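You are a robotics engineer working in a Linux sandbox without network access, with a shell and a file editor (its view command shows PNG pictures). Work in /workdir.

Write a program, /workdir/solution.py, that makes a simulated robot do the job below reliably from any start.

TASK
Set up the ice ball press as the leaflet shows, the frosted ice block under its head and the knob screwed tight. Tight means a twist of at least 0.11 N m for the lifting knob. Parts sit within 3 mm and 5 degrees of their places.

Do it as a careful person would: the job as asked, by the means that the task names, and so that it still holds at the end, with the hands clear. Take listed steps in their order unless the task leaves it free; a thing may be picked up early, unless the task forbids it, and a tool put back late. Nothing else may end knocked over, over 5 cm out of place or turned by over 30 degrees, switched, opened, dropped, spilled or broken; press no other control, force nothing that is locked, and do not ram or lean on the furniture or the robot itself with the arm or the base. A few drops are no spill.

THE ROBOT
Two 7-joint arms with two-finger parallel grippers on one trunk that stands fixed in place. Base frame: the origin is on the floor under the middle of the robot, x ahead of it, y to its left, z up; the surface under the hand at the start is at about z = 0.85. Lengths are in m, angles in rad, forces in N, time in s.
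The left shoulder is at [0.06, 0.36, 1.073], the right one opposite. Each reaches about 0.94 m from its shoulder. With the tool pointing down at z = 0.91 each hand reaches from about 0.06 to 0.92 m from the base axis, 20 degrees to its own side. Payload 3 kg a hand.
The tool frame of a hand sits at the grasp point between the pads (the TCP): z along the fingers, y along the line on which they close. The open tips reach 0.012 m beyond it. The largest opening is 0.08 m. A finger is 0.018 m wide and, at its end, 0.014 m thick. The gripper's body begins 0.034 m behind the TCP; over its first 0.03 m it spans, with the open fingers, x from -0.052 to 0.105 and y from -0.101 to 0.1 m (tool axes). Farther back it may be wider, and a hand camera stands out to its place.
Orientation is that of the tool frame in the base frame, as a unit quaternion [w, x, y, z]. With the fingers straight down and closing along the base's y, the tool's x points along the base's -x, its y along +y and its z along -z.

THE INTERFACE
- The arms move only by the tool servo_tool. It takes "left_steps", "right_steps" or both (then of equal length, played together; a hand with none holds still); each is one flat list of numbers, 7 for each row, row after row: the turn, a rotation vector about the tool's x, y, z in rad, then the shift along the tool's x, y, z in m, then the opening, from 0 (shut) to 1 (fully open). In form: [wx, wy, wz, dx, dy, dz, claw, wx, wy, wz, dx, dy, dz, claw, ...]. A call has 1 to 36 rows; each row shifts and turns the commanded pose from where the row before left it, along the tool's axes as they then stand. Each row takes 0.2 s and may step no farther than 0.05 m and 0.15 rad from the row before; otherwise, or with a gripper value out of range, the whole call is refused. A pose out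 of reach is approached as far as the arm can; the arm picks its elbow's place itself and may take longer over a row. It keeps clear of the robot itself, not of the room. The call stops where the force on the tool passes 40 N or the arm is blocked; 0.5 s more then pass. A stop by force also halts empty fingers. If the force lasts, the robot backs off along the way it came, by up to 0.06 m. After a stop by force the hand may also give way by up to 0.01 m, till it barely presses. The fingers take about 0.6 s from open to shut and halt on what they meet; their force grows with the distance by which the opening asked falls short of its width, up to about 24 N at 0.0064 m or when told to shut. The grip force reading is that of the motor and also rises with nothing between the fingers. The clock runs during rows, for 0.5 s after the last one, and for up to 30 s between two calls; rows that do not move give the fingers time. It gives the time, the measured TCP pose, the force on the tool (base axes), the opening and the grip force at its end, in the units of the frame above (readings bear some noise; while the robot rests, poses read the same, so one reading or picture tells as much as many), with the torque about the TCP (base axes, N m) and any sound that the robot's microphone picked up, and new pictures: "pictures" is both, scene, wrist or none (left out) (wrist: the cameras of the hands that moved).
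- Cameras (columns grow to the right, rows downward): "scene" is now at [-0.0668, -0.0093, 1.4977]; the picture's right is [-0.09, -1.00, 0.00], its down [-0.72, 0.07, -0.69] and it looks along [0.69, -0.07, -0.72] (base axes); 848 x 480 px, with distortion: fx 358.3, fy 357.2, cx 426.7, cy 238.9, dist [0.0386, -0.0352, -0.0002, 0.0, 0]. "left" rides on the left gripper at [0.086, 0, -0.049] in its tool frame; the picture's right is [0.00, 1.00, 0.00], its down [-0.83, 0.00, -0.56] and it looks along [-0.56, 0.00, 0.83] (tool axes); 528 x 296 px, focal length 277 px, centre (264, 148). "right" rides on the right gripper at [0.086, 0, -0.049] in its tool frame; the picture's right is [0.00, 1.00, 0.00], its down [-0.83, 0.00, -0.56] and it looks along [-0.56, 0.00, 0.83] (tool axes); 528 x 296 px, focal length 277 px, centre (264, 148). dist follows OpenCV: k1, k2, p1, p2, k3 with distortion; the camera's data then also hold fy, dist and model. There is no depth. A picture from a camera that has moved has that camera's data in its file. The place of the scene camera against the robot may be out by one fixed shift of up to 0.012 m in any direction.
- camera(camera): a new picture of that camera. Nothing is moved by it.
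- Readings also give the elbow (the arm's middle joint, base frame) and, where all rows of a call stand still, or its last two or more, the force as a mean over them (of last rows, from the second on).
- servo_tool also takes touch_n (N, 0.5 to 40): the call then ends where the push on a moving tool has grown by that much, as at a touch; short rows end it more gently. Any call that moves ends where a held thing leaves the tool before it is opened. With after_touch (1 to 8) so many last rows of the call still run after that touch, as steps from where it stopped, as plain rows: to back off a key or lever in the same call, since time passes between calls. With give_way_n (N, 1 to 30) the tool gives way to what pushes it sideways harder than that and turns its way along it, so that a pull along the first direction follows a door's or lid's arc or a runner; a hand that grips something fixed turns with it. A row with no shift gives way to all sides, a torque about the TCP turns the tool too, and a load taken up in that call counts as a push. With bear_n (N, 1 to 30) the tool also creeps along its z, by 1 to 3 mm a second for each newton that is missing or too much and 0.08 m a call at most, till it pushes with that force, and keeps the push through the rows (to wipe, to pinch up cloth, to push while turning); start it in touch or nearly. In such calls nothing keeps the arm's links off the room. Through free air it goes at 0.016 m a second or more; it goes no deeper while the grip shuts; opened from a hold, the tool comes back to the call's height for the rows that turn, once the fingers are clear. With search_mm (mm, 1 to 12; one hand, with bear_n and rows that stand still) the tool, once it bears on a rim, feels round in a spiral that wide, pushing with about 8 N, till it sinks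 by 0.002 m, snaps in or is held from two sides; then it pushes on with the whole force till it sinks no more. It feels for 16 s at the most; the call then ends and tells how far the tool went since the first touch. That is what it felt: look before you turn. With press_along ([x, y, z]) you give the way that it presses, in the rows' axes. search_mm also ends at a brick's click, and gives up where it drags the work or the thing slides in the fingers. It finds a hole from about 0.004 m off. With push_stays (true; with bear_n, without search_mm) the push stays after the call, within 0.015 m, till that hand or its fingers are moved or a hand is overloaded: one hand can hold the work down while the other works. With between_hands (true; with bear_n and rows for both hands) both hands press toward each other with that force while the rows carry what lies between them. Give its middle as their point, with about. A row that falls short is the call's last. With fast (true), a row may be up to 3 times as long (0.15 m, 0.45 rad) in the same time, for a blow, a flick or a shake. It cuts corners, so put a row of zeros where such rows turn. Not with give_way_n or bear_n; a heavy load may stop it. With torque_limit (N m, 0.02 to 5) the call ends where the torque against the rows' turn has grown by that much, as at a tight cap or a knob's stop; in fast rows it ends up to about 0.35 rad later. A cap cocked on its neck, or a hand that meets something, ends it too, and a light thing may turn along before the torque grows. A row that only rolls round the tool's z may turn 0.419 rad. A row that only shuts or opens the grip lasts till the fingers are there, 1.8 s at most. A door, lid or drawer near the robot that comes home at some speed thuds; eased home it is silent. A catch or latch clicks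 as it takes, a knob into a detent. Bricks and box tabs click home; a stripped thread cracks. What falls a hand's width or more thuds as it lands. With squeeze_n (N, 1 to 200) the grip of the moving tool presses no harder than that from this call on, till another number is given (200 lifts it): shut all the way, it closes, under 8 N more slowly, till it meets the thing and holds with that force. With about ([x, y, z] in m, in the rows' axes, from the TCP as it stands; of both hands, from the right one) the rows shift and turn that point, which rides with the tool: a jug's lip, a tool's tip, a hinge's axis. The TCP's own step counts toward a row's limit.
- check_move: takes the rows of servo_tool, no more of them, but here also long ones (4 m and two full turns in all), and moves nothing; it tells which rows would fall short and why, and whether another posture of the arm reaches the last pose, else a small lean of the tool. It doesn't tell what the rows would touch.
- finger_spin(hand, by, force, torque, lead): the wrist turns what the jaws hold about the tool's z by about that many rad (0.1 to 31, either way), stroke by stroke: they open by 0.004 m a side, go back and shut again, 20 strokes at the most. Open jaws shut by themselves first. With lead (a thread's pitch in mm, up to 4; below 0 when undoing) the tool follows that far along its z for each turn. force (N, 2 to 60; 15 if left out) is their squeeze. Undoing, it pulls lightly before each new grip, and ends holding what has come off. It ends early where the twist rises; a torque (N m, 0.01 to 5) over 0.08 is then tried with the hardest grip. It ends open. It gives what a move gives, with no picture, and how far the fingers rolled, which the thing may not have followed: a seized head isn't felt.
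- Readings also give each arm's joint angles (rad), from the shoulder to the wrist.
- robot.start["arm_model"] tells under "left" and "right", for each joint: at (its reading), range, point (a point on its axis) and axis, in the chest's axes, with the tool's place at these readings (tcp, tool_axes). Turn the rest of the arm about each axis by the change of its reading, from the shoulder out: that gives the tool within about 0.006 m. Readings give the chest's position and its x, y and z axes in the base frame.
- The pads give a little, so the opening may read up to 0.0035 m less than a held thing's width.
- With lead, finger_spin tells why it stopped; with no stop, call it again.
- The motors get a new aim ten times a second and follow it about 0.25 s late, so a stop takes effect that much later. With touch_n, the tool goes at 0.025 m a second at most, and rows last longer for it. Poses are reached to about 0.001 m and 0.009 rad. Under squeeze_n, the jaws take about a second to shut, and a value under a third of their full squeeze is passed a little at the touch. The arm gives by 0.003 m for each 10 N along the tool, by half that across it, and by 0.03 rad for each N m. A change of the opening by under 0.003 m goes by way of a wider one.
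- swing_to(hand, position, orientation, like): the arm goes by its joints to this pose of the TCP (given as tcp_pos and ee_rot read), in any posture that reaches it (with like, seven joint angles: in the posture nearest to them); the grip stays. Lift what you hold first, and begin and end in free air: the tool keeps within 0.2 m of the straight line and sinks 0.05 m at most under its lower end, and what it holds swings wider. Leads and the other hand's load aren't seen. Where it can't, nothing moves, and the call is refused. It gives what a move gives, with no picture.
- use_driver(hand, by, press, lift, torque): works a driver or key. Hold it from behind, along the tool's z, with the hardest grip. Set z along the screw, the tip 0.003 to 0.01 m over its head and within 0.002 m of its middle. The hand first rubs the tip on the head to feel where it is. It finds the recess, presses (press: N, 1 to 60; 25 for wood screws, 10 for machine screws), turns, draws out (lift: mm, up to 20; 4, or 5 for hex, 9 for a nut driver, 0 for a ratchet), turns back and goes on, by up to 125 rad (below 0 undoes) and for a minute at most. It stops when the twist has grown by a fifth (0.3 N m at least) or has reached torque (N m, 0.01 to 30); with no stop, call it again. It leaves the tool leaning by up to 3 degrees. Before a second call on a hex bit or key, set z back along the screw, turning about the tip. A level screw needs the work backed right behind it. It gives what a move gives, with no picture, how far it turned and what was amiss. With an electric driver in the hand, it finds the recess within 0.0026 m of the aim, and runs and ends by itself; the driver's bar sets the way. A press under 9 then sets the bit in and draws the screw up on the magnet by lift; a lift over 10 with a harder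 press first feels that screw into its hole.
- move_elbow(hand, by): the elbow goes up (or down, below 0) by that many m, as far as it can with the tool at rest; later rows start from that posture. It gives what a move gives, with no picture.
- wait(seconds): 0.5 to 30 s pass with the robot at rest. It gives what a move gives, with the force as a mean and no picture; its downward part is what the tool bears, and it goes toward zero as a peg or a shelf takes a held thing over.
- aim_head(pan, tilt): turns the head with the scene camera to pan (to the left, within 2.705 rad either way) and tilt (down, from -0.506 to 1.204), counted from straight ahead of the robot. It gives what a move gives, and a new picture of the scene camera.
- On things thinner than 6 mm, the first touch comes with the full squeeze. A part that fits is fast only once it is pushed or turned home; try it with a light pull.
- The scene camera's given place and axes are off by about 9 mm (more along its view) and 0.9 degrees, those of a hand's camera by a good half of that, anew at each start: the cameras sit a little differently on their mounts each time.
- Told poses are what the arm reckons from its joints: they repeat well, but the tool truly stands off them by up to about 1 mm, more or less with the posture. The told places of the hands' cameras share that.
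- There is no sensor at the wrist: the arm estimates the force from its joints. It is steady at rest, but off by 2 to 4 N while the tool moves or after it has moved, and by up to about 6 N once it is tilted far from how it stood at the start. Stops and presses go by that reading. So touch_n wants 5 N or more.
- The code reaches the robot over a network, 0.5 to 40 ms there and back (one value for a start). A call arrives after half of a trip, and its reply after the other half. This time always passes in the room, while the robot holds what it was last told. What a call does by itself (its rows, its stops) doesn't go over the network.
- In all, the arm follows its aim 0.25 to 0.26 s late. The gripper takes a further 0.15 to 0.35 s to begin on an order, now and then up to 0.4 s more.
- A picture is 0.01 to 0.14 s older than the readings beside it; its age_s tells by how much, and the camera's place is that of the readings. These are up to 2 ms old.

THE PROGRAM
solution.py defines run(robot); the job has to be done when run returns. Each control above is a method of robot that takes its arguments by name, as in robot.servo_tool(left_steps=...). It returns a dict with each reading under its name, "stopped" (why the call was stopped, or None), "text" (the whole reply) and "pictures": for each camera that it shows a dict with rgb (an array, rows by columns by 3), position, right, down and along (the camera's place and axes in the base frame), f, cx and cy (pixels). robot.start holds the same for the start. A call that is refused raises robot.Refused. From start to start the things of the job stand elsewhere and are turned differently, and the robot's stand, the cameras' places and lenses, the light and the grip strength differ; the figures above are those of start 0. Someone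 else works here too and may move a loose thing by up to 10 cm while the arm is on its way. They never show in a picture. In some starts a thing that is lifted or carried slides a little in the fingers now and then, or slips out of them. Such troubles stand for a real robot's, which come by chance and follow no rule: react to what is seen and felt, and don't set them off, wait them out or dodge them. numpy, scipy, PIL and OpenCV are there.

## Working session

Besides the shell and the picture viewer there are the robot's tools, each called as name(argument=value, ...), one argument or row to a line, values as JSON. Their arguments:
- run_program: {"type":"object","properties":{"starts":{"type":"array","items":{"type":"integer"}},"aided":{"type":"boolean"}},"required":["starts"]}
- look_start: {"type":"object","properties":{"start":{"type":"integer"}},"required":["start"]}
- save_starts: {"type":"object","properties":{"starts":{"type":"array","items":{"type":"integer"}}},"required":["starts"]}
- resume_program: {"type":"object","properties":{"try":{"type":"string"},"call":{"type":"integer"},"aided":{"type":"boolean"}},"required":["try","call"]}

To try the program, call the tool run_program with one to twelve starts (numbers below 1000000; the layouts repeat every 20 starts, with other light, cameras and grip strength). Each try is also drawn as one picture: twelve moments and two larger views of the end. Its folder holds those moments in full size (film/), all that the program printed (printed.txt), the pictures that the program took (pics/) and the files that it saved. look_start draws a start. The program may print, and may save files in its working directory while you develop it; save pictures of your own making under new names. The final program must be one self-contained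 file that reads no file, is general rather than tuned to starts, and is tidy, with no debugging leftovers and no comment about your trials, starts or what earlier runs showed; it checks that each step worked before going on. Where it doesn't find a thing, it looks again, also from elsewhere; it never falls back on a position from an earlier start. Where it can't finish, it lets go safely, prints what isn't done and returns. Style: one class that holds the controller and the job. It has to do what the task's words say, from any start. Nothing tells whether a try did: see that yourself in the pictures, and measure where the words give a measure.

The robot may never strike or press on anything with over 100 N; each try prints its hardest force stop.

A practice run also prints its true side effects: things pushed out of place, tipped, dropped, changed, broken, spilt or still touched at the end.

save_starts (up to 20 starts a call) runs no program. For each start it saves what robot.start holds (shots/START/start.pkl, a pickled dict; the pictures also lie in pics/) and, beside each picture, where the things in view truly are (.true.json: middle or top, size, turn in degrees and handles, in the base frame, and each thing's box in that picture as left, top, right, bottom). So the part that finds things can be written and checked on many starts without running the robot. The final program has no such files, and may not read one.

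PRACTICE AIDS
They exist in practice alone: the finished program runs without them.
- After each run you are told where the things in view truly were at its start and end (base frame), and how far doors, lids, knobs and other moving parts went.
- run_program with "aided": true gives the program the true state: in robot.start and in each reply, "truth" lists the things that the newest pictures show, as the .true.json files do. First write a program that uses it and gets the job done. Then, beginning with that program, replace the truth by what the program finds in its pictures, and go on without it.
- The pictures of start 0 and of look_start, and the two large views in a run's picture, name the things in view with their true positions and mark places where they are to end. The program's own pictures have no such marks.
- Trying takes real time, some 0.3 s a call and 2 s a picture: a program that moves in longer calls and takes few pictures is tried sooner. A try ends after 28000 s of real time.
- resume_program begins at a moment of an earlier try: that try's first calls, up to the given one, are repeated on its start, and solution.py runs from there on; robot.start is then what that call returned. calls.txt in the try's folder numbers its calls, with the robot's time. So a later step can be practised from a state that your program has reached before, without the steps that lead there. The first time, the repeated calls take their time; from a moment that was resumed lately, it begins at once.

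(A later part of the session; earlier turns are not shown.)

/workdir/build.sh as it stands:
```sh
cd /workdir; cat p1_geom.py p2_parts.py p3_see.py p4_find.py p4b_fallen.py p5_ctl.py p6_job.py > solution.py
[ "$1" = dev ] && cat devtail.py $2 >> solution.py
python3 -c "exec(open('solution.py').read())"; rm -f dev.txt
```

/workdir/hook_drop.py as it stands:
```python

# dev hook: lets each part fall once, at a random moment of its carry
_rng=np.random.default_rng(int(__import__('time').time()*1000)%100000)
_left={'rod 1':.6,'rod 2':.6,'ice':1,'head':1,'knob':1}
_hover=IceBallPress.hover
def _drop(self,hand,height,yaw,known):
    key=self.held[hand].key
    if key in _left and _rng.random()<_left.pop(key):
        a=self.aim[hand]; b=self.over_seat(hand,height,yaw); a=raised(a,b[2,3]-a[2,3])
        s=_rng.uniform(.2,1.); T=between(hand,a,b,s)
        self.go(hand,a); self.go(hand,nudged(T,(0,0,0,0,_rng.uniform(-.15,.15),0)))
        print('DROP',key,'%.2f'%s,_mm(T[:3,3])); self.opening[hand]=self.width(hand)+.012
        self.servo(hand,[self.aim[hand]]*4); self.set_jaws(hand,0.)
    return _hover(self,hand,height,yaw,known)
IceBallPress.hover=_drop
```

```bash
cd /workdir && cat p5_ctl.py
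```

```text
# ---------------------------------------------------------------- the robot and its job

HANDS = {"left": 1, "right": -1}
STEPS = ("rod 1", "rod 2", "ice", "head", "knob")
TABLE = 0.85
TIGHTENING = 0.25        # N m, safely over the 0.11 that counts as tight
TROUBLES, REPEATS = 16, 4     # how many failed steps the job puts up with: in all, and alike
PROBES = ((0, 0), (0, 0), (0.0015, 0), (-0.0015, 0), (0, 0.0012), (0, -0.0012), (0.003, 0), (-0.003, 0))


def kind(key):
    return key.split()[0]


def azimuth(hand, position):
    """The direction from a hand's shoulder to a point."""
    return np.arctan2(position[1] - 0.36 * HANDS[hand], position[0] - 0.06)


def wrist_turn(hand, T):
    """How far a hand pose turns the last joint from the middle of its range."""
    return wrapped(heading(T) - azimuth(hand, T[:3, 3]) + 0.78 * HANDS[hand])


def awkwardness(hand, T):
    """How far out a hand pose is for an arm, and how near the wrist's limit."""
    reach = np.hypot(T[0, 3] - 0.06, T[1, 3] - 0.36 * HANDS[hand])
    return (2 * reach + (max(reach - 0.72, 0) / 0.02) ** 2
            + (max(abs(wrist_turn(hand, T)) - 2.2, 0) / 0.08) ** 2
            + 0.25 * wrapped(heading(T) + 0.3 * HANDS[hand]) ** 2)


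def between(hand, a, b, share):
    """The hand pose part of the way from a to b, turning the way that the wrist can."""
    turns = [wrist_turn(hand, T) + azimuth(hand, T[:3, 3]) for T in (a, b)]
    swing = turns[1] - turns[0]
    unswung = pose(axes=turn((0, 0, -swing)) @ b[:3, :3])
    axes = turn((0, 0, share * swing)) @ a[:3, :3] @ turn(share * turn_between(a, unswung))
    return pose(a[:3, 3] + share * (b[:3, 3] - a[:3, 3]), axes)


def aimed_at(point, yaw, pitch, distance):
    """The hand pose from which the hand's camera looks straight at a point."""
    T = hand_pose((0, 0, 0), yaw, pitch)
    lens = T @ CAMERA
    return shifted(T, point - distance * lens[:3, 2] - lens[:3, 3])


def depth_below(cloud, T):
    """How far points given in the tool's axes reach below the TCP."""
    return -(cloud @ T[2, :3]).min()


def righting_grasps(name, T, table):
    """Grasps of a fallen or hemmed-in part, with their costs and the pitch of the hand that sets it down.

    That pitch stands the part up or brings it a quarter turn nearer to that. At a higher cost
    it only lays the part flat, for one that leans.
    """
    middle, axis = placed(T, MIDDLES[name]), T[:3, 2]
    across, goal, either_end = np.cross(UP, axis), axis, name in ("rod", "ice")
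    if name == "head" and abs(T[2, 1]) > 0.7:
        across, goal, either_end = axis, T[:3, 0], True
    elif name == "head" or abs(axis[2]) > 0.9:
        across = T[:3, 1]
        if axis[2] < -0.6 and not either_end:
            goal, either_end = T[:3, 0], True
    cloud = placed(T, CLOUDS[name])
    leaning = name == "rod" and abs(axis[2]) > 0.01
    length, count = {"rod": (ROD_LENGTH / 2 - 0.007, 13), "head": (0.018, 7)}.get(name, (0.008, 5))
    for yaw in np.arctan2(-across[0], across[1]) + np.array([0, np.pi]):
        toward = hand_pose(middle, yaw)[:3, 0]
        up = -goal if either_end and goal @ toward < 0 else goal
        whole = np.arctan2(up @ toward, up[2])
        swings = [(whole - np.sign(whole) * np.pi / 2, 40.0)] if abs(whole) > 1 else []
        if not leaning:
            swings += [(whole - np.sign(whole) * share * RIGHTS_ITSELF[name], 3 * share) for share in (0, 0.5, 1)]
        for pitch, offset in lattice(np.arange(-0.55, 1.06, 0.1), np.linspace(-length, length, count)):
            grasp = hand_pose(middle + offset * (up if name == "rod" else toward), yaw, pitch)
            tips, body = depth_below(FINGER_CORNERS, grasp), depth_below(HAND_CORNERS, grasp)
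            lowest = max(table + max(tips + 0.0007, body + 0.004), cloud[:, 2].max() - 0.024)
            lift = max(lowest - grasp[2, 3], 0) if name != "rod" else max(table + tips + 0.0007 - grasp[2, 3], 0.003)
            grasp = raised(grasp, lift)
            if (name != "head" and lift > tips - 0.0035) or grasp[2, 3] - body < table + 0.004:
                continue
            held = placed(inverse(grasp), cloud)
            endings = []
            for swing, cost in swings:
                release = hand_pose(middle, yaw, pitch + swing)
                room = depth_below(held, release) - depth_below(HAND_CORNERS, release)
                if room > 0.004:
                    endings.append((cost + (max(0.015 - room, 0) / 0.005) ** 2, pitch + swing))
            if endings and gap(HAND_BOXES, np.eye(4), held) > 0.004:
                cost, ending = min(endings)
                yield cost + (20 if name == "rod" else 2) * pitch ** 2 + 3 * (offset / length) ** 2, grasp, ending


class IceBallPress:
    """The controller of both arms, and the steps of the job. A step that fails raises
    RuntimeError; the job then puts things in order and goes on from where it stands."""

    def __init__(self, robot):
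        self.robot = robot
        self.reading = robot.start
        self.aim = {hand: self.tool(hand) for hand in HANDS}
        self.opening = {hand: FULL_OPENING for hand in HANDS}
        self.held = {hand: None for hand in HANDS}
        self.mount = {camera: np.eye(4) for camera in ("scene", *HANDS)}
        self.calibrated = False
        self.table = TABLE
        self.things = {}         # the poses of all things whose place is known
        self.seated = {}         # for parts that sit in the holder or the base: in which
        self.last_seen = {}
        self.blocked = []        # hand poses on the way to which the hand met something
        self.tight = False

    # ------------------------------------------------------------ moving

    def tool(self, hand):
        w, x, y, z = self.reading[hand + "_ee_rot"]
        return pose(self.reading[hand + "_tcp_pos"], Rotation.from_quat([x, y, z, w]).as_matrix())

    def width(self, hand):
        return self.reading[hand + "_grip_width"]

    def rows(self, hand, poses):
        rows = []
        for a, b in zip([self.aim[hand]] + poses, poses):
            rows += [*turn_between(a, b), *placed(inverse(a), b[:3, 3]), self.opening[hand] / FULL_OPENING]
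        return {hand + "_steps": [round(float(value), 7) for value in rows]}

    def in_reach(self, hand, *targets):
        poses = [self.aim[hand]]
        for T in targets:
            poses += [between(hand, poses[-1], T, 0.5), T]
        return "every row is in reach" in self.robot.check_move(**self.rows(hand, poses[1:]))["text"]

    def servo(self, hand, poses, **options):
        """Takes the hand through the poses; tells why it was stopped, if it was."""
        for first in range(0, len(poses), 36):
            batch = poses[first:first + 36]
            self.reading = self.robot.servo_tool(**self.rows(hand, batch), **options)
            stopped, there = self.reading["stopped"], self.tool(hand)
            short = (np.linalg.norm(there[:3, 3] - batch[-1][:3, 3]) > 0.004
                     or np.linalg.norm(turn_between(there, batch[-1])) > 0.05)
            self.aim[hand] = there if stopped or short else batch[-1]
            self.check_hold(hand)
            if stopped or short:
                return stopped
        return None

    def move(self, hand, target, **options):
        """A straight move with a gentle start and stop."""
        start = self.aim[hand]
        distance = np.linalg.norm(target[:3, 3] - start[:3, 3])
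        angle = 2 * np.linalg.norm(turn_between(start, between(hand, start, target, 0.5)))
        if "touch_n" in options:
            count = int(max(distance / 0.004, angle / 0.05)) + 1
            shares = np.arange(1, count + 1) / count
        else:
            count = int(max(distance / (0.02 if self.held[hand] else 0.03), angle / 0.08)) + 1
            shares = np.arange(1, count + 1) / count
            shares = shares * shares * (3 - 2 * shares)
        return self.servo(hand, [between(hand, start, target, s) for s in shares], **options)

    def go(self, hand, target):
        """A move through free air, which has to arrive."""
        for _ in range(2):
            stopped = self.move(hand, target)
            if stopped:
                break
            if np.allclose(self.aim[hand], target, atol=0.006):
                return
        raise RuntimeError(f"the {hand} hand did not get through ({stopped})")

    def settle(self, hand, target, point=(0, 0, 0), tolerance=0.0004):
        """Trims the aim till a point of the tool stands where the target pose has it."""
        for _ in range(8):
            miss = placed(target, point) - placed(self.tool(hand), point)
            lean = turn_between(self.tool(hand), target)
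            lean *= np.linalg.norm(lean) > 0.014
            if np.linalg.norm(miss[:2]) < tolerance and abs(miss[2]) < 0.001 and not lean.any():
                return
            self.move(hand, shifted(self.aim[hand] @ pose(axes=turn(0.7 * lean)), 0.7 * miss))

    def close_in(self, hand, target):
        """Brings the open fingers round a thing, by touch."""
        for _ in range(2):
            if not self.move(hand, target, touch_n=7):
                return self.settle(hand, target)
            left = np.linalg.norm(self.tool(hand)[:3, 3] - target[:3, 3])
            self.go(hand, nudged(self.aim[hand], (0, 0, -0.001 if left < 0.003 else -0.008, 0, 0, 0)))
            if left < 0.003:
                return None
        self.blocked.append(target)
        raise RuntimeError(f"the {hand} hand met something on its way down")

    def set_jaws(self, hand, opening, squeeze=FIRM):
        self.opening[hand] = opening
        self.servo(hand, [self.aim[hand]] * 2, squeeze_n=squeeze)

    def check_hold(self, hand):
        load = self.held[hand]
        if load and (self.width(hand) < load.width - 0.005 or "left the tool" in (self.reading["stopped"] or "")):
            self.held[hand] = None
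            self.last_seen[load.key] = self.tool(hand)
            raise RuntimeError(f"the {load.key} slipped out of the fingers")

    def load_cloud(self, hand):
        load = self.held[hand]
        return placed(inverse(load.grip), CLOUDS[kind(load.key)])

    def clearances(self, hand, T, opening, skip=()):
        """The gaps between each thing and the hand, with its load, at pose T."""
        boxes = HAND_BOXES + finger_boxes(opening)
        if self.held[hand]:
            cloud = self.load_cloud(hand)
            boxes = boxes + [np.c_[cloud.min(0), cloud.max(0)]]
        return np.array([gap(boxes, T, placed(at, CLOUDS[kind(key)]))
                         for key, at in self.things.items() if key not in skip] or [1.0])

    def crowding(self, hand, T, opening, skip=()):
        """How near a hand pose comes to things, and to poses that proved to be blocked."""
        gaps = self.clearances(hand, T, opening, skip)
        blocked = sum(np.linalg.norm((T - other)[:3, 3]) < 0.008 and np.linalg.norm(turn_between(T, other)) < 0.25
                      for other in self.blocked)
        corners = placed(T, [(0, 0.1, -0.034), (0, -0.1, -0.034), (0.105, 0, -0.037), (0, 0, -0.3)])
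        aside = np.maximum(np.abs(placed(inverse(self.things["leaflet"]), corners)[:, 0]) - 0.27, 0)
        low = corners[:, 2] < self.table + np.array([0.075, 0.075, 0.075, 0.29])
        return (np.sum((np.maximum(0.02 - gaps, 0) / 0.004) ** 2) + 100 * (gaps.min() < 0) + 40 * blocked
                + aside[low] @ np.array([60, 60, 60, 300])[low])

    def strain(self, hand, T, opening, skip=()):
        return self.crowding(hand, T, opening, skip) + awkwardness(hand, T)

    def in_bounds(self, T):
        """Whether a hand pose keeps to the work surface, away from the counter and the wall."""
        aside = placed(inverse(self.things["leaflet"]) @ T, HAND_CORNERS)[:, 0]
        return -0.43 < aside.min() and aside.max() < 0.35

    def travel(self, hand, target):
        """Goes to a pose above the things: straight if the way is free, else over them."""
        start, opening = self.aim[hand], self.width(hand)
        needed = np.minimum(0.025, np.minimum(self.clearances(hand, start, opening),
                                              self.clearances(hand, target, opening)) - 0.002)

        def free(a, b):
            return all((self.clearances(hand, between(hand, a, b, share), opening) > needed).all()
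                       for share in np.linspace(0, 1, int(apart(a, b) / 0.03) + 10))

        lowest = self.table + 0.13
        if self.held[hand]:
            lowest = self.table + 0.065 + max(depth_below(self.load_cloud(hand), T) for T in (start, target))
        if apart(start, target) < 0.03 and np.linalg.norm(turn_between(start, target)[:2]) < 0.1:
            lowest = self.table
        for height in np.arange(lowest, lowest + 0.3, 0.02):
            a, b = (raised(T, max(height - T[2, 3], 0)) for T in (start, target))
            if free(a, b):
                break
        for T in (a, b, target):
            if not np.allclose(T, self.aim[hand], atol=1e-4):
                self.go(hand, T)

    def twist(self, hand):
        """How far the upper arm has rolled; left to grow, that swings the elbow out."""
        return abs(self.reading[hand + "_joint angles"][2])

    def park(self, hand):
        """Takes a hand up and aside, and its arm back to a plain posture."""
        spot = hand_pose((0.38, 0.33 * HANDS[hand], 1.17), 0)
        if apart(self.aim[hand], spot) > 0.02:
            self.travel(hand, spot)
        if self.twist(hand) > 0.45:
            self.reading = self.robot.swing_to(hand=hand, position=spot[:3, 3].tolist(), orientation=[0, 0, 1, 0],
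                                               like=self.robot.start[hand + "_joint angles"])
            self.aim[hand] = self.tool(hand)

    def make_room(self, hand):
        for other in HANDS:
            if other != hand or self.twist(hand) > 0.85:
                self.park(other)

    def hand_for(self, T):
        """Gets the hand ready that is best placed to look at a pose."""
        hand = "left" if T[1, 3] > 0 else "right"
        self.make_room(hand)
        self.set_jaws(hand, FULL_OPENING)
        return hand

    # ------------------------------------------------------------ looking

    def look(self, camera):
        self.reading = self.robot.wait(seconds=0.5)
        view = make_view(self.robot.camera(camera=camera)["pictures"][camera])
        view.hand = camera
        if camera in HANDS:
            self.check_hold(camera)
            view.tool = pose(self.tool(camera)[:3, 3], view.told[:3, :3] @ CAMERA[:3, :3].T)
            view.told, view.opening = view.tool @ CAMERA, self.width(camera)
        view.camera = view.told @ self.mount[camera]
        return view

    def look_at(self, hand, point, angles, distance):
        """Looks at a point from the most suitable of some (yaw, pitch), if there is room."""
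        def cost(T, farther):
            eye = (T @ CAMERA)[:3, 3]
            hidden = sum(behind(body, at, eye, point[None] + 0.02 * (eye - point) / distance, 0.0)[0]
                         for key, at in self.things.items() if apart(at, pose(point)) > 0.04
                         for body in SHAPES[kind(key)].solids)
            return self.strain(hand, T, FULL_OPENING) + 8 * hidden + 60 * farther

        options = [(aimed_at(point, yaw, pitch, distance + farther), farther)
                   for yaw, pitch in angles for farther in (0, 0.03, 0.06, 0.11)]
        for T, _ in sorted(options, key=lambda option: cost(*option)):
            if self.in_bounds(T) and self.clearances(hand, T, FULL_OPENING).min() > 0.012 and self.in_reach(hand, T):
                self.travel(hand, T)
                return self.cover(self.look(hand))
        return None

    def cover(self, view, *wanted):
        """Notes in a view all that may hide the wanted things."""
        covering = dict(self.things)
        view.covers = []
        if view.hand in HANDS:
            view.covers = [(box(*sides), view.tool) for sides in finger_boxes(view.opening)]
            load = self.held[view.hand]
            if load:
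                covering[load.key] = view.tool @ inverse(load.grip)
        view.covers += [(body, T) for key, T in covering.items() if key not in wanted
                        for body in SHAPES[kind(key)].solids]
        return view

    def note(self, key, T):
        """Records where a thing stands; what sits in it goes along."""
        before = self.things.get(key)
        if before is not None and SYMMETRY[kind(key)]:
            twist = yaw_of(before) - yaw_of(T)
            T = T @ upright(0, 0, 0, twist - wrapped(twist, SYMMETRY[kind(key)]))
        for rider, support in self.seated.items():
            if support == key:
                self.things[rider] = T @ inverse(before) @ self.things[rider]
        self.things[key] = T

    def forget(self, key):
        self.seated.pop(key, None)
        if key in self.things:
            self.last_seen[key] = self.things.pop(key)

    def survey(self, names):
        """Finds standing things with the head's camera, with both hands out of the way."""
        for hand in HANDS:
            self.park(hand)
        names = list(names)
        for pan, tilt in ((None, None), (0.0, 0.85), (0.2, 0.75), (-0.2, 0.95)):
            if pan is not None:
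                self.reading = self.robot.aim_head(pan=pan, tilt=tilt)
            view = self.look("scene")
            for name in list(names):
                if name == "leaflet":
                    T = search(view, name, self.table, within_reach)
                elif "leaflet" in self.things:
                    T = self.search_surface(view, name)
                else:
                    break
                if T is not None:
                    self.note(name, T)
                    names.remove(name)
            if not names:
                break
        if set(names) - set(STEPS):
            raise RuntimeError("cannot find the " + ", ".join(names))
        return view

    def search_surface(self, view, name):
        return search(view, name, self.table, lambda T: before_leaflet(view, self.things["leaflet"], T))

    def sight(self, view, key, radius=0.012):
        """Measures a standing thing in a hand's picture, where it was or anywhere in view."""
        name, before = kind(key), self.things[key]
        T, score = refine(self.cover(view, key), name, before, radius, 0.15)
        if score < 0.8 and name != "rod" and key not in self.seated:
            view.covers = [(body, at) for body, at in view.covers if at is view.tool]
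            nearby = slide_match(view, SHAPES[name], before, 0.11, np.linspace(-0.6, 0.6, 9))
            for guess in (nearby, self.search_surface(view, name)):
                if guess is not None and before_leaflet(view, self.things["leaflet"], guess):
                    self.note(key, guess)
                    T, score = max((T, score), refine(self.cover(view, key), name, guess, radius, 0.15),
                                   key=lambda pair: pair[1])
                    self.note(key, before)
        if score >= GOOD:
            self.note(key, T)
        return score >= GOOD

    def inspect(self, name):
        """Measures the base or the holder from its long side; returns the picture."""
        for _ in range(3):
            T = self.things[name]
            angles = [(yaw_of(T) + side + bias, 0) for side in (np.pi / 2, -np.pi / 2) for bias in (0, 0.4, -0.4)]
            view = self.look_at(self.hand_for(T), placed(T, (0, 0, 0.07)), angles, 0.23)
            if not (view and self.sight(view, name)):
                self.survey([name])
            elif apart(T, self.things[name]) < 0.01:
                return view
        raise RuntimeError(f"cannot make out the {name}")

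    def calibrate(self, hand):
        """Finds how the hand's camera sits on its mount, from views round the press base."""
        self.make_room(hand)
        views = []
        for yaw, pitch, distance in ((0, 0, 0.25), (-0.8, 0, 0.185), (0, 0.25, 0.195),
                                     (0.3, -0.25, 0.205), (1.1, 0, 0.185)):
            point = placed(self.things["base"], (0, 0, 0.04))
            for farther in np.arange(0, 0.15, 0.01):
                T = aimed_at(point, -HANDS[hand] * yaw, pitch, distance + farther)
                if self.clearances(hand, T, FULL_OPENING).min() > (0.02 if views else 0.05):
                    break
            self.travel(hand, T)
            view = self.look(hand)
            view.rough = True
            before = self.things["base"]
            if self.sight(view, "base", 0.02 if views else 0.04) and credit(view, "base", self.things["base"]) > 0.75:
                views.append((self.cover(view, "base"), self.things["base"]))
                before = levelled(self.things["base"], self.table)
            self.note("base", before)
        if len(views) < 4:
            raise RuntimeError("cannot make out the base from near by")
        self.mount[hand], base = fit_mount(views, self.table, 0.001 if hand == "left" else 0)
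        self.table = base[2, 3]
        self.note("base", base)

    def take_stock(self):
        """Finds all things, and makes the cameras agree on where they are."""
        self.seated = {}
        view = self.survey(("leaflet", "base", "holder", "ice", "head", "knob"))
        seen = dict(self.things)
        for rod in STEPS[:2]:
            self.things[rod], self.seated[rod] = self.slot_of(rod), "holder"
        self.calibrate("left")
        shift = self.things["base"][:3, 3] - seen.pop("base")[:3, 3]
        if np.linalg.norm(shift) > 0.045:
            raise RuntimeError("the base is not where it was first seen")
        self.mount["scene"] = inverse(view.told) @ shifted(view.camera, shift)
        for key, T in seen.items():
            if key not in self.seated:
                self.note(key, shifted(T, shift))
        self.calibrate("right")
        self.calibrated = True

    def locate(self, key):
        """Finds a lost part, however it has come to rest."""
        name, leaflet = kind(key), self.things["leaflet"]
        if name == "rod":
            view = self.inspect("holder")
            if credit(self.cover(view), name, fit([view], SHAPES[name], self.slot_of(key), SNUG)) > 0.7:
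                self.things[key], self.seated[key] = self.slot_of(key), "holder"
                return
        centre = leaflet @ pose((0, -0.16, 0))
        last = self.last_seen.get(key, centre)
        for T, yaw in ((last, 0.0), (centre, 0.8), (centre, -0.8), (last, 2.2), (last, -2.2)):
            hand = self.hand_for(T)
            angles = [(yaw + bias, 0.2) for bias in (0, 0.3, -0.3, 0.6, -0.6)]
            view = self.look_at(hand, levelled(T, self.table)[:3, 3], angles, 0.33)
            for guess in suspects(view, name, leaflet) if view else ():
                found = self.examine(name, guess)
                if found is not None:
                    self.things[key] = found
                    return
        raise RuntimeError(f"cannot find the {key}")

    def examine(self, name, guess):
        """The pose of a part from two near views of where it seems to be, or None."""
        hand, point = self.hand_for(guess), placed(guess, MIDDLES[name])
        lying_rod = name == "rod" and tilt_of(guess) > 0.1
        yaws = heading(guess) + np.array([0.5, -0.5]) * np.pi if lying_rod else np.arange(-3, 3, 0.5)
        views = [self.look_at(hand, point, [(yaw + bias, 0.05) for yaw in yaws for bias in (0, 0.25, -0.25)], 0.21)]
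        if not views[0]:
            return None
        yaw = heading(views[0].tool)
        angles = [(yaw, 0.7)] + [(yaw + np.pi + bias, pitch) for bias in (0, 0.4, -0.4) for pitch in (0.1, 0.4)]
        angles += [(yaw + side, 0.05) for side in (1.5, -1.5) if not lying_rod]
        views.append(self.look_at(hand, point, angles, 0.21))
        if not views[1]:
            return None
        return resolve_rod(views, guess, self.table) if name == "rod" else resolve_part(views, name, guess)
```

```bash
cd /workdir && cat p6_job.py; cat devtail.py
```

```text
    # ------------------------------------------------------------ taking and letting go

    def variants(self, name, T):
        """The poses that a part's symmetry makes equal to T."""
        step = SYMMETRY[name] or np.pi / 12
        return [T @ upright(0, 0, 0, yaw) for yaw in np.arange(0, 2 * np.pi - 0.01, step)]

    def plan_grasp(self, key, hands):
        """The best hand, variant of the part's pose, grip on that, and opening of the jaws.

        Where the part is hemmed in, the jaws open less, or they take the head higher up.
        """
        name = kind(key)
        usual = GRIPS[name]
        heights = (usual.height, HEAD_HEIGHT + 0.003) if name == "head" else (usual.height,)
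        options = [Record(hand=hand, at=T, grip=hand_pose((0, 0, height), 0), opening=opening)
                   for hand in hands for T in self.variants(name, self.things[key])
                   for height in heights for opening in (usual.opening, usual.width + 0.012)]
        return min(options, key=lambda option: (
            self.strain(option.hand, option.at @ option.grip, option.opening, skip=(key,))
            + 8 * (option.opening != usual.opening) + 20 * (option.grip[2, 3] != usual.height)))

    def reach_for(self, key):
        """Looks at a part from above till it is sure of its place, and goes down round it.

        Gives the hand and its grip, or None if there is no room for the hand.
        """
        name = kind(key)
        landmark = "holder" if self.seated.get(key) == "holder" else key
        plan = self.plan_grasp(key, HANDS)
        hand = plan.hand
        self.make_room(hand)
        for _ in range(6):
            before = plan
            if name != "rod" and key not in self.seated and self.clearances(
                    hand, plan.at @ plan.grip, plan.opening, (key,)).min() < 0.001:
                return None
            self.set_jaws(hand, plan.opening)
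            self.travel(hand, raised(plan.at @ plan.grip, 0.04 if name == "rod" else 0.07))
            if not self.sight(self.look(hand), landmark):
                self.forget(key)
                raise RuntimeError(f"the {key} is not where it was")
            plan = self.plan_grasp(key, [hand])
            if apart(before.at, plan.at) < 0.004 and abs(wrapped(yaw_of(before.at) - yaw_of(plan.at))) < 0.3:
                break
        else:
            raise RuntimeError(f"cannot get a steady sight of the {key}")
        if plan.opening != before.opening:
            self.set_jaws(hand, plan.opening)
        self.close_in(hand, plan.at @ plan.grip)
        view = self.cover(self.look(hand), key)
        seen = fit([view], SHAPES[name], plan.at, (0.002, 0.002, 0, 0, 0, 0.02))
        if credit(view, name, seen) < 0.5 or apart(seen, plan.at) > 0.004:
            raise RuntimeError(f"the {key} is no longer between the fingers")
        plan.grip[::2, 3] = placed(inverse(plan.at), self.tool(hand)[:3, 3])[::2]
        return hand, plan.grip

    def grasp(self, hand, key, grip, widths, squeeze=FIRM):
        """Shuts the jaws on a part that has to measure between two widths."""
        self.set_jaws(hand, 0.0, squeeze)
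        self.forget(key)
        if not widths[0] < self.width(hand) < widths[1]:
            raise RuntimeError(f"the fingers missed the {key}")
        self.held[hand] = Record(key=key, grip=grip, width=self.width(hand), fallen=False)

    def let_go(self, hand):
        """Opens the fingers, notes where the part stays, and draws the hand up from it."""
        load, self.held[hand] = self.held[hand], None
        if load:
            self.things[load.key] = self.tool(hand) @ inverse(load.grip)
        self.set_jaws(hand, min(self.width(hand) + 0.02, FULL_OPENING))
        self.go(hand, raised(self.aim[hand], 0.07))

    def gauge(self, view, height_known=False):
        """Measures how the part sits in the fingers, where it may have slid."""
        load = self.held[view.hand]
        name = kind(load.key)
        self.cover(view, load.key)
        spread = (0, 0.0003, 0, 0.002, 0.01, 0) if name == "rod" else (0.0007, 0.0005, 0, 0, 0, 0.005)
        stayed = fit([view], SHAPES[name], view.tool @ inverse(load.grip), spread, (3, 2.5), load.grip)
        slid = in_fingers(view, name, load.grip, height_known)
        merits = [foot_credit(view, name, T) + credit(view, name, T) for T in (stayed, slid)]
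        if merits[1] > max(merits[0] + 0.25, 1.3):
            load.grip = inverse(slid) @ view.tool
        elif merits[0] > 1.3:
            load.grip = inverse(stayed) @ view.tool

    # ------------------------------------------------------------ putting things right

    def set_down(self, hand, pitch):
        """Puts the held part on a clear spot of the table, with the hand at this pitch."""
        height = depth_below(self.load_cloud(hand), hand_pose((0, 0, 0), 0, pitch))
        spots = placed(levelled(self.things["leaflet"], self.table),
                       lattice(np.arange(-0.18, 0.19, 0.03), np.arange(-0.25, -0.06, 0.03), [height]))
        others = np.vstack([placed(T, CLOUDS[kind(key)]) for key, T in self.things.items()])
        others = others[others[:, 2] < self.table + 0.08, :2]
        costs = [(max(0.09 - np.linalg.norm(others - spot[:2], axis=1).min(), 0) / 0.01) ** 2
                 + 8 * apart(pose(spot), self.aim[hand]) for spot in spots]
        options = [(costs[k], hand_pose(spots[k], yaw, pitch))
                   for k in np.argsort(costs)[:16] for yaw in np.arange(-3, 3.2, 0.4)]
        options.sort(key=lambda option: option[0] + self.strain(hand, option[1], self.width(hand) + 0.02))
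        for _, T in options[:40]:
            if self.in_bounds(T) and self.in_reach(hand, raised(self.aim[hand], 0.08), raised(T, 0.08), T):
                break
        else:
            raise RuntimeError(f"there is no place to put the {self.held[hand].key} down")
        self.travel(hand, raised(T, 0.015))
        self.settle(hand, raised(T, 0.015), tolerance=0.003)
        self.move(hand, raised(self.aim[hand], -0.025), touch_n=5)
        self.let_go(hand)

    def stand_up(self, key):
        """Takes a fallen or hemmed-in part to a clear spot, and turns it towards standing."""
        name, T = kind(key), self.things[key]
        options = []
        for cost, grasp, pitch in righting_grasps(name, T, self.table):
            extent = np.ptp(placed(inverse(grasp) @ T, CLOUDS[name])[:, 1])
            for opening in np.unique(np.minimum(extent + np.array([0.026, 0.018, 0.01]), FULL_OPENING)):
                crowding = self.crowding("left", grasp, opening, (key,)) - 500 * opening
                options += [(cost + crowding + awkwardness(hand, grasp), hand, grasp, pitch, opening, extent)
                            for hand in HANDS]
        for _, hand, grasp, pitch, opening, extent in sorted(options, key=lambda option: option[0])[:40]:
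            back = nudged(grasp, (0, 0, -0.06, 0, 0, 0))
            self.make_room(hand)
            if self.in_bounds(back) and self.in_reach(hand, raised(back, 0.08), back, grasp):
                break
        else:
            raise RuntimeError(f"cannot get at the {key}")
        self.set_jaws(hand, opening)
        self.travel(hand, back)
        self.forget(key)
        self.close_in(hand, grasp)
        there = self.tool(hand)
        self.grasp(hand, key, inverse(T) @ there, (0.65 * extent, extent + 0.004))
        self.held[hand].fallen = True
        self.go(hand, raised(self.aim[hand], 0.03))
        self.set_down(hand, pitch + pitch_of(there) - pitch_of(grasp))
        left = self.things[key]
        if name in ("rod", "ice") and tilt_of(left) > np.pi / 2:
            left = left @ pose(2 * MIDDLES[name], turn((np.pi, 0, 0)))
        self.things[key] = levelled(left, self.table)
        if tilt_of(left) > 0.4:
            self.forget(key)

    def put_in_order(self):
        """After a failed step: frees the hands, and checks what has been built so far."""
        for hand in HANDS:
            self.aim[hand] = self.tool(hand)
            load = self.held[hand]
            if load:
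                self.go(hand, raised(self.aim[hand], 0.06))
                upright_pitch = pitch_of(load.grip)
                self.set_down(hand, pitch_of(self.aim[hand]) if load.fallen else upright_pitch)
                self.forget(load.key)
            elif self.aim[hand][2, 3] < self.table + 0.2:
                self.let_go(hand)
            else:
                self.set_jaws(hand, FULL_OPENING)
        if self.calibrated:
            view = self.inspect("base")
            done = [key for key in STEPS if self.seated.get(key) == "base"]
            for key in STEPS[3:] if "head" in done else STEPS[:len(done) + 1]:
                if self.seated.get(key) != "holder" and not self.in_place(view, key) and key in done:
                    self.forget(key)

    # ------------------------------------------------------------ the steps of the leaflet

    def slot_of(self, rod):
        return self.things["holder"] @ pose((HOLDER_SPAN if rod == "rod 1" else -HOLDER_SPAN, 0, HOLDER_FOOT))

    def seat_of(self, key):
        """Where a part belongs, and how far above that it first meets the press."""
        base = self.things["base"]
        head = SEAT + ICE_HEIGHT - HEAD_RECESS
        if key == "ice":
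            return base @ pose((0, 0, SEAT)), BLOCK_TOP - SEAT
        if key == "head":
            return base @ pose((0, 0, head)), HOLE_FOOT + ROD_LENGTH - head
        if key == "knob":
            x, y, _ = placed(self.things["head"], (0, 0, HEAD_HEIGHT))
            return upright(x, y, base[2, 3] + head + HEAD_HEIGHT, yaw_of(base)), STUD_TOP - HEAD_HEIGHT
        side = 1 if key == "rod 1" else -1
        return base @ pose((side * HOLE_SPAN, 0, HOLE_FOOT)), BLOCK_TOP - HOLE_FOOT

    def in_place(self, view, key):
        """Whether a picture shows a part in its seat; if so, that is recorded."""
        if key == "knob" and self.seated.get("head") != "base":
            return False
        name, seat = kind(key), self.seat_of(key)[0]
        self.cover(view, key)
        heights = np.arange(0, 0.011, 0.001) if name == "knob" else [0.0]
        yaws = np.linspace(-0.2, 0.2, 5) if name == "knob" else np.linspace(-0.08, 0.08, 5)
        line = np.linspace(-0.002, 0.002, 5)
        T = best_match([view], SHAPES[name], [seat @ upright(0, 0, 0, yaw) for yaw in yaws],
                       lattice(line, line, heights), 1.0)
        T = fit([view], SHAPES[name], T, (0.001, 0.001, 0.002, 0.01, 0.01, 0.05 * bool(SYMMETRY[name])), (4, 2.5, 2.5))
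        rise = T[2, 3] - seat[2, 3]
        if credit(view, name, T) < GOOD or apart(T, seat) > 0.004 or rise > (0.012 if name == "knob" else 0.0025):
            return False
        self.things[key], self.seated[key] = T if SYMMETRY[name] else seat, "base"
        return True

    def over_seat(self, hand, height, yaw):
        """The hand pose that holds its part this high above the part's seat."""
        load = self.held[hand]
        return self.seat_of(load.key)[0] @ upright(0, 0, height, yaw) @ load.grip

    def hover(self, hand, height, yaw, height_known):
        """Holds the part over its seat till the press is seen to stay put, and measures the part."""
        landmark = "head" if self.held[hand].key == "knob" else "base"
        for _ in range(4):
            before = self.things[landmark]
            self.travel(hand, self.over_seat(hand, height, yaw))
            view = self.look(hand)
            if not (self.sight(view, landmark) or self.sight(view, "base")):
                break
            self.gauge(view, height_known)
            if apart(before, self.things[landmark]) < 0.004:
                return
        raise RuntimeError("cannot make out the press")

    def lower(self, hand, depth):
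        """Lowers the held part by touch; tells how far above its seat it stopped, if it did."""
        load = self.held[hand]
        if not self.move(hand, raised(self.aim[hand], -depth), touch_n=6):
            return np.inf
        return (self.tool(hand) @ inverse(load.grip))[2, 3] - self.seat_of(load.key)[0][2, 3]

    def insert(self, hand):
        """Carries the held part over its place and lowers it till it sits."""
        load = self.held[hand]
        name, entry = kind(load.key), self.seat_of(load.key)[1]
        clear = 0.115 if name == "ice" else entry + 0.028
        highest = {"rod": 0.01, "ice": 0.0016, "head": 0.0025, "knob": 0.0095}[name]
        yaw = min((0, np.pi) if name in ("ice", "head") else (np.pi / 2, -np.pi / 2),
                  key=lambda yaw: self.strain(hand, self.over_seat(hand, entry + 0.1, yaw), self.width(hand)))
        stood_on_top = False
        for attempt, probe in enumerate(PROBES):
            self.hover(hand, clear, yaw, stood_on_top)
            if name == "ice":
                self.go(hand, self.over_seat(hand, 0.1, yaw))
            target = nudged(self.over_seat(hand, entry + 0.005, yaw), (*probe, 0, 0, 0, 0))
            self.go(hand, target)
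            self.set_jaws(hand, 0.0)
            self.settle(hand, target, inverse(load.grip)[:3, 3])
            first = height = self.lower(hand, entry + 0.017 + 0.002 * attempt)
            for _ in range(2):
                # A chamfer pushes the hand towards the middle; the next push starts from there.
                if highest < height < entry + 0.001:
                    self.go(hand, raised(self.aim[hand], 0.0025))
                    height = self.lower(hand, entry + 0.014)
            if highest < height < entry + 0.003 and name in ("head", "knob") and attempt:
                self.servo(hand, [self.aim[hand]] * 2, bear_n=8, search_mm=3)
                self.aim[hand] = self.tool(hand)
                height = self.lower(hand, entry + 0.01)
            if height < highest:
                return
            stood_on_top = name in ("rod", "head") and entry - 0.006 < first < entry + 0.02
            if stood_on_top:
                load.grip = raised(load.grip, height - np.clip(first, entry - 0.002, entry))
            self.go(hand, self.over_seat(hand, clear, yaw))
        raise RuntimeError(f"the {load.key} does not go in")

    def screw_down(self, hand):
        """Turns the knob that rests on its stud till the twist says that it is tight."""
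        self.held[hand] = None
        self.things["knob"] = self.seat_of("knob")[0]
        for _ in range(4):
            self.reading = self.robot.finger_spin(hand=hand, by=25, lead=THREAD_PITCH, torque=TIGHTENING)
            self.aim[hand] = self.tool(hand)
            if self.reading["stopped"]:
                break
        stopped = self.reading["stopped"] or ""
        self.let_go(hand)
        view = self.look(hand)
        if not (self.in_place(view, "head") and self.in_place(view, "knob")):
            self.forget("knob")
            raise RuntimeError("the knob is not on its stud")
        gap_left = self.things["knob"][2, 3] - self.seat_of("knob")[0][2, 3]
        self.tight = gap_left < 0.003 and ("rose to the torque" in stopped or "too hard" in stopped)
        if not self.tight:
            raise RuntimeError("the knob is not tight yet")

    def fit_part(self, key):
        """One step: takes a part from wherever it is and puts it in its place."""
        name = kind(key)
        for _ in range(5):
            if key not in self.things:
                self.locate(key)
            ready = tilt_of(self.things[key]) < (0.15 if name == "head" else 0.4) and self.reach_for(key)
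            if ready:
                break
            self.stand_up(key)
        else:
            raise RuntimeError(f"the {key} does not stay standing")
        hand, grip = ready
        self.grasp(hand, key, grip, GRIPS[name].width + np.array([-0.003, 0.003]), GRIPS[name].squeeze)
        self.go(hand, raised(self.aim[hand], 0.04 if name == "rod" else 0.02))
        self.insert(hand)
        if key == "knob":
            return self.screw_down(hand)
        self.let_go(hand)
        if not self.in_place(self.look(hand), key):
            self.forget(key)
            raise RuntimeError(f"the {key} is not in its place")
        return None

    def square_head(self):
        """Tightening drags the head round in its play; this sets it straight again."""
        grip = hand_pose((0, 0, HEAD_HEIGHT + 0.003), 0)
        for attempt in range(4):
            seat, head = self.seat_of("head")[0], self.things["head"]
            twist = wrapped(yaw_of(head) - yaw_of(seat), np.pi)
            if attempt and abs(twist) < 0.04 and apart(head, seat) < 0.0018:
                return
            if attempt:
                head = upright(*head[:2, 3], seat[2, 3], yaw_of(head))
                hand, T = min(((hand, T) for hand in HANDS for T in self.variants("head", head)),
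                              key=lambda option: self.strain(option[0], option[1] @ grip, FULL_OPENING, self.seated))
                self.make_room(hand)
                self.set_jaws(hand, FULL_OPENING)
                self.travel(hand, raised(T @ grip, 0.06))
                self.close_in(hand, T @ grip)
                self.set_jaws(hand, 0.0)
                back = shifted(T @ upright(0, 0, 0, -1.4 * twist), 1.3 * (seat - head)[:3, 3])
                self.move(hand, back @ grip, touch_n=15)
                self.let_go(hand)
            view = self.inspect("base")
            if not (self.in_place(view, "head") and self.in_place(view, "knob")):
                raise RuntimeError("the press does not look as it should")

    def work(self):
        if not self.calibrated:
            self.take_stock()
        for key in STEPS:
            if self.seated.get(key) != "base":
                self.fit_part(key)
        if not self.tight:
            self.screw_down(self.reach_for("knob")[0])
        self.square_head()
        for hand in HANDS:
            self.park(hand)

    def give_up(self):
        """Lets go safely and tells what is left to do."""
        try:
            self.put_in_order()
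            for hand in HANDS:
                self.park(hand)
        except (RuntimeError, self.robot.Refused) as trouble:
            print("Trouble:", trouble)
        left = [f"the {key} is not in place" for key in STEPS if self.seated.get(key) != "base"]
        left += ["the knob is not tight"] * (not self.tight)
        print("Not done:", "; ".join(left) or "the last check of the press")

    def run(self):
        troubles = []
        while len(troubles) < TROUBLES and all(troubles.count(text) < REPEATS for text in troubles):
            try:
                if troubles:
                    self.put_in_order()
                self.work()
                print("The press is set up and the knob is tight.")
                return
            except (RuntimeError, self.robot.Refused) as trouble:
                print("Trouble:", trouble)
                troubles.append(str(trouble).split(" (")[0])
        self.give_up()


def run(robot):
    IceBallPress(robot).run()


# ---- development logging (not part of the final program)
import pickle as _pk, traceback as _tb
_NAMES={'ice press base':'base','guide rod':'rod','frosted ice block':'ice','press head':'head','lifting knob':'knob','rod holder':'holder'}
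_out=open('dev.txt','w'); _pics=[]; _state={'truth':None,'n':0,'prev':{}}
_print=print
def print(*a): 
    _out.write(' '.join(str(x) for x in a)+'\n'); _out.flush()
def _mm(v): return np.round(np.array(v)*1000,1).tolist()
class _Robot:
    def __init__(s,r): s._r=r; s.start=r.start; s.Refused=r.Refused
    def __getattr__(s,n):
        def f(**kw):
            r=getattr(s._r,n)(**kw); _state['n']+=1
            extra=[x[:150] for x in r['text'].split('\n') if not x.startswith(('left','right','chest','head','time','taken','fingers rolled','strokes')) and 'changed by as much' not in x]
            extra=[x for x in extra if x!='every row is in reach' and not x.startswith(('hardest press','stops so far'))]
            if n=='swing_to': extra.append(str(np.round(_state['read'][kw['hand']+'_joint angles'],1))+'->'+str(np.round(r[kw['hand']+'_joint angles'],1)))
            if extra: print('  [%d %s t=%s]'%(_state['n'],n,r.get('time')),extra)
            if n=='camera':
                _state['truth']=r.get('truth'); _pics.append(dict(call=_state['n'],hand=kw['camera'],pic=r['pictures'][kw['camera']],truth=r.get('truth'),read=_state.get('read'),fits=[],tag=''))
            elif n!='check_move': _state['read']={k:v for k,v in r.items() if k not in ('pictures','truth','text')}
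            return r
        return f
def _vs(name,T):
    c=[t for t in _state['truth'] or [] if _NAMES.get(t['name'])==name]
    if not c: return ''
    mid=placed(T,(0,0,{'base':.028,'rod':.055,'ice':.022,'head':.0265,'knob':.015,'holder':.015}[name]))
    t=min(c,key=lambda t:np.linalg.norm(mid-t['centre']))
    dy=np.degrees(wrapped(yaw_of(T)-np.radians(t['yaw']+90*(name=='holder')),SYMMETRY[name])) if SYMMETRY[name] else 0
    return 'err %s %.1f tilt %.1f/%s'%(_mm(mid-t['centre']),dy,np.degrees(tilt_of(T)),t['tilt'])
def _wrap(name,after):
    f=getattr(IceBallPress,name)
    def g(self,*a,**k):
        r=f(self,*a,**k); after(self,r,*a); return r
    setattr(IceBallPress,name,g)
def _look(s,v,cam): _pics[-1].update(told=v.told,camera=v.camera,things=dict(s.things),tool=getattr(v,'tool',None),opening=getattr(v,'opening',None),held=s.held.get(cam) and (s.held[cam].key,s.held[cam].grip.copy()))
def _sight(s,ok,v,name,*a):
    T=s.things[name]; s.cover(v,name); _pics[-1]['fits'].append((name,T)); _pics[-1]['tag']+=' sight '+name
    print('#%d'%(len(_pics)-1),v.hand[0],'sight',name,ok,'%.2f'%credit(v,kind(name),T),_vs(kind(name),T))
def _intool(name,v):
    c=[t for t in _state['truth'] or [] if _NAMES.get(t['name'])==name]
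    if not c: return ''
    t=min(c,key=lambda t:np.linalg.norm(v.tool[:3,3]-t['centre']))
    return 'true in tool %s tilt %s'%(_mm(placed(inverse(v.tool),t['centre'])),t['tilt'])
def _gauge(s,r,v,*a):
    l=s.held[v.hand]; T=v.tool@inverse(l.grip); _pics[-1]['fits'].append((l.key,T)); _pics[-1]['tag']+=' gauge '+l.key; s.cover(v,l.key)
    print('#%d'%(len(_pics)-1),v.hand[0],'gauge',l.key,'%.2f'%credit(v,kind(l.key),T),_vs(kind(l.key),T),_intool(kind(l.key),v))
def _true(name): return [(t['centre'],t['tilt']) for t in _state['truth'] or [] if _NAMES.get(t['name'])==name]
def _inp(s,ok,v,key):
    print('#%d'%(len(_pics)-1),'in_place',key,ok,'%.2f'%_state['credit'])
def _exam(s,T,name,guess):
    print('#%d'%(len(_pics)-1),'examine',name,'guess',_mm(placed(guess,MIDDLES[name])),'->',T is not None and _vs(name,T),'truth',_true(name))
    for p in _pics[-2:]: p['fits'].append((name,T if T is not None else guess)); p['guess']=guess; p['tag']+=' examine'
_credit=credit
def credit(*a):
    _state['credit']=_credit(*a); return _state['credit']
_wrap('lower',lambda s,r,h,d:print(s.held[h].key,'height %.1f'%(r*1000)))
_wrap('in_place',_inp); _wrap('examine',_exam)
_wrap('set_down',lambda s,r,h,p:print('set down',h,'pitch %.2f'%p,'yaw %.2f'%heading(s.aim[h]),_mm(s.aim[h][:3,3]),'elbow',s.reading[h+'_elbow']))
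_wrap('look',_look); _wrap('sight',_sight); _wrap('gauge',_gauge)
_wrap('calibrate',lambda s,r,h:print('calibrated',h,_mm(s.mount[h][:3,3]),'table',_mm(s.table),_vs('base',s.things['base'])))
def run(robot):
    try: IceBallPress(_Robot(robot)).run()
    except Exception: print(_tb.format_exc()[-700:]); _print('EXC',_tb.format_exc()[-150:])
    finally: _pk.dump(_pics,open('log.pkl','wb'))
```

```bash
cd /workdir && sh build.sh dev hook_drop.py
```

```text
(no output)
```

run_program(
  starts=[2,11],
  aided=true,
)

```text
start 2: the program ran to its end; ended at 966 s after 596 calls; force stops 2, the hardest at 40 N; side effects: none; picture: runs/026_start2/film.png
truly, at the start (base frame, m): ice press base middle [0.571, 0.09, 0.878], turned 29.0 degrees; guide rod middle [0.54, 0.243, 0.913], turned -99.0 degrees; guide rod middle [0.6, 0.233, 0.913], turned -99.0 degrees; frosted ice block middle [0.416, 0.144, 0.872], turned -65.0 degrees; press head middle [0.575, -0.081, 0.876], turned -103.0 degrees; lifting knob middle [0.46, -0.118, 0.865], turned -74.0 degrees; rod holder middle [0.57, 0.238, 0.865], turned -99.0 degrees; kettle lid middle [0.709, -0.465, 1.125], turned to -0.0 degrees (shut 0.0, open 82.0); leaflet middle [0.792, -0.012, 0.983], turned -90.0 degrees; kettle middle [0.708, -0.493, 1.024], turned -90.0 degrees; mug middle [0.448, -0.4, 0.957], turned -120.0 degrees; kettle base middle [0.708, -0.462, 0.921], turned -90.0 degrees; kettle switch middle [0.612, -0.517, 0.948], turned to 0.0 degrees (shut 0.0, open 14.0)
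truly, at the end (base frame, m): ice press base middle [0.571, 0.09, 0.878], turned 29.0 degrees; guide rod middle [0.689, 0.047, 0.855], turned -178.0 degrees; guide rod middle [0.54, 0.072, 0.937], turned -137.0 degrees; frosted ice block middle [0.496, 0.176, 0.872], turned -68.0 degrees; press head middle [0.575, -0.081, 0.876], turned -103.0 degrees; lifting knob middle [0.46, -0.118, 0.865], turned -74.0 degrees; mug middle [0.448, -0.4, 0.957], turned -120.0 degrees; kettle switch middle [0.612, -0.517, 0.948], turned to 0.0 degrees (shut 0.0, open 14.0); rod holder middle [0.57, 0.238, 0.865], turned -99.0 degrees; kettle middle [0.708, -0.493, 1.024], turned -90.0 degrees; mug middle [0.488, -0.7, 0.957], turned -70.0 degrees; kettle base middle [0.708, -0.462, 0.921], turned -90.0 degrees
truly, parts that move: kettle lid turns from 0 (shut) to 82 (open) degrees: -0 at the start, -0 to -0 on the way, -0 at the end; kettle switch turns from 0 (shut) to 14 (open) degrees: 0 at the start, 0 to 0 on the way, 0 at the end

start 11: the program ran to its end; ended at 495 s after 380 calls; force stops 0; side effects: none; picture: runs/026_start11/film.png
truly, at the start (base frame, m): ice press base middle [0.488, -0.034, 0.878], turned -77.0 degrees; guide rod middle [0.526, 0.152, 0.913], turned -83.0 degrees; guide rod middle [0.586, 0.159, 0.913], turned -83.0 degrees; frosted ice block middle [0.409, 0.134, 0.872], turned -153.0 degrees; press head middle [0.547, -0.241, 0.876], turned -147.0 degrees; lifting knob middle [0.424, -0.208, 0.865], turned 127.0 degrees; leaflet middle [0.731, -0.104, 0.983], turned -87.0 degrees; kettle lid middle [0.659, -0.565, 1.125], turned to -0.0 degrees (shut 0.0, open 82.0); rod holder middle [0.556, 0.156, 0.865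], turned -83.0 degrees; mug middle [0.398, -0.5, 0.957], turned -120.0 degrees; kettle middle [0.658, -0.593, 1.024], turned -90.0 degrees; kettle base middle [0.658, -0.562, 0.921], turned -90.0 degrees; kettle switch middle [0.562, -0.617, 0.948], turned to 0.0 degrees (shut 0.0, open 14.0)
truly, at the end (base frame, m): ice press base middle [0.488, -0.034, 0.878], turned -77.0 degrees; guide rod middle [0.497, -0.069, 0.937], turned -45.0 degrees; guide rod middle [0.48, 0.001, 0.937], turned -45.0 degrees; frosted ice block middle [0.489, -0.035, 0.925], turned 14.0 degrees; press head middle [0.663, 0.047, 0.876], turned -86.0 degrees; lifting knob middle [0.424, -0.208, 0.865], turned 127.0 degrees; mug middle [0.398, -0.5, 0.957], turned -120.0 degrees; rod holder middle [0.556, 0.156, 0.865], turned -83.0 degrees; kettle switch middle [0.562, -0.617, 0.948], turned to 0.0 degrees (shut 0.0, open 14.0); kettle middle [0.658, -0.593, 1.024], turned -90.0 degrees; kettle base middle [0.658, -0.562, 0.921], turned -90.0 degrees
truly, parts that move: kettle lid turns from 0 (shut) to 82 (open) degrees: -0 at the start, -0 to -0 on the way, -0 at the end; kettle switch turns from 0 (shut) to 14 (open) degrees: 0 at the start, 0 to 0 on the way, 0 at the end
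```

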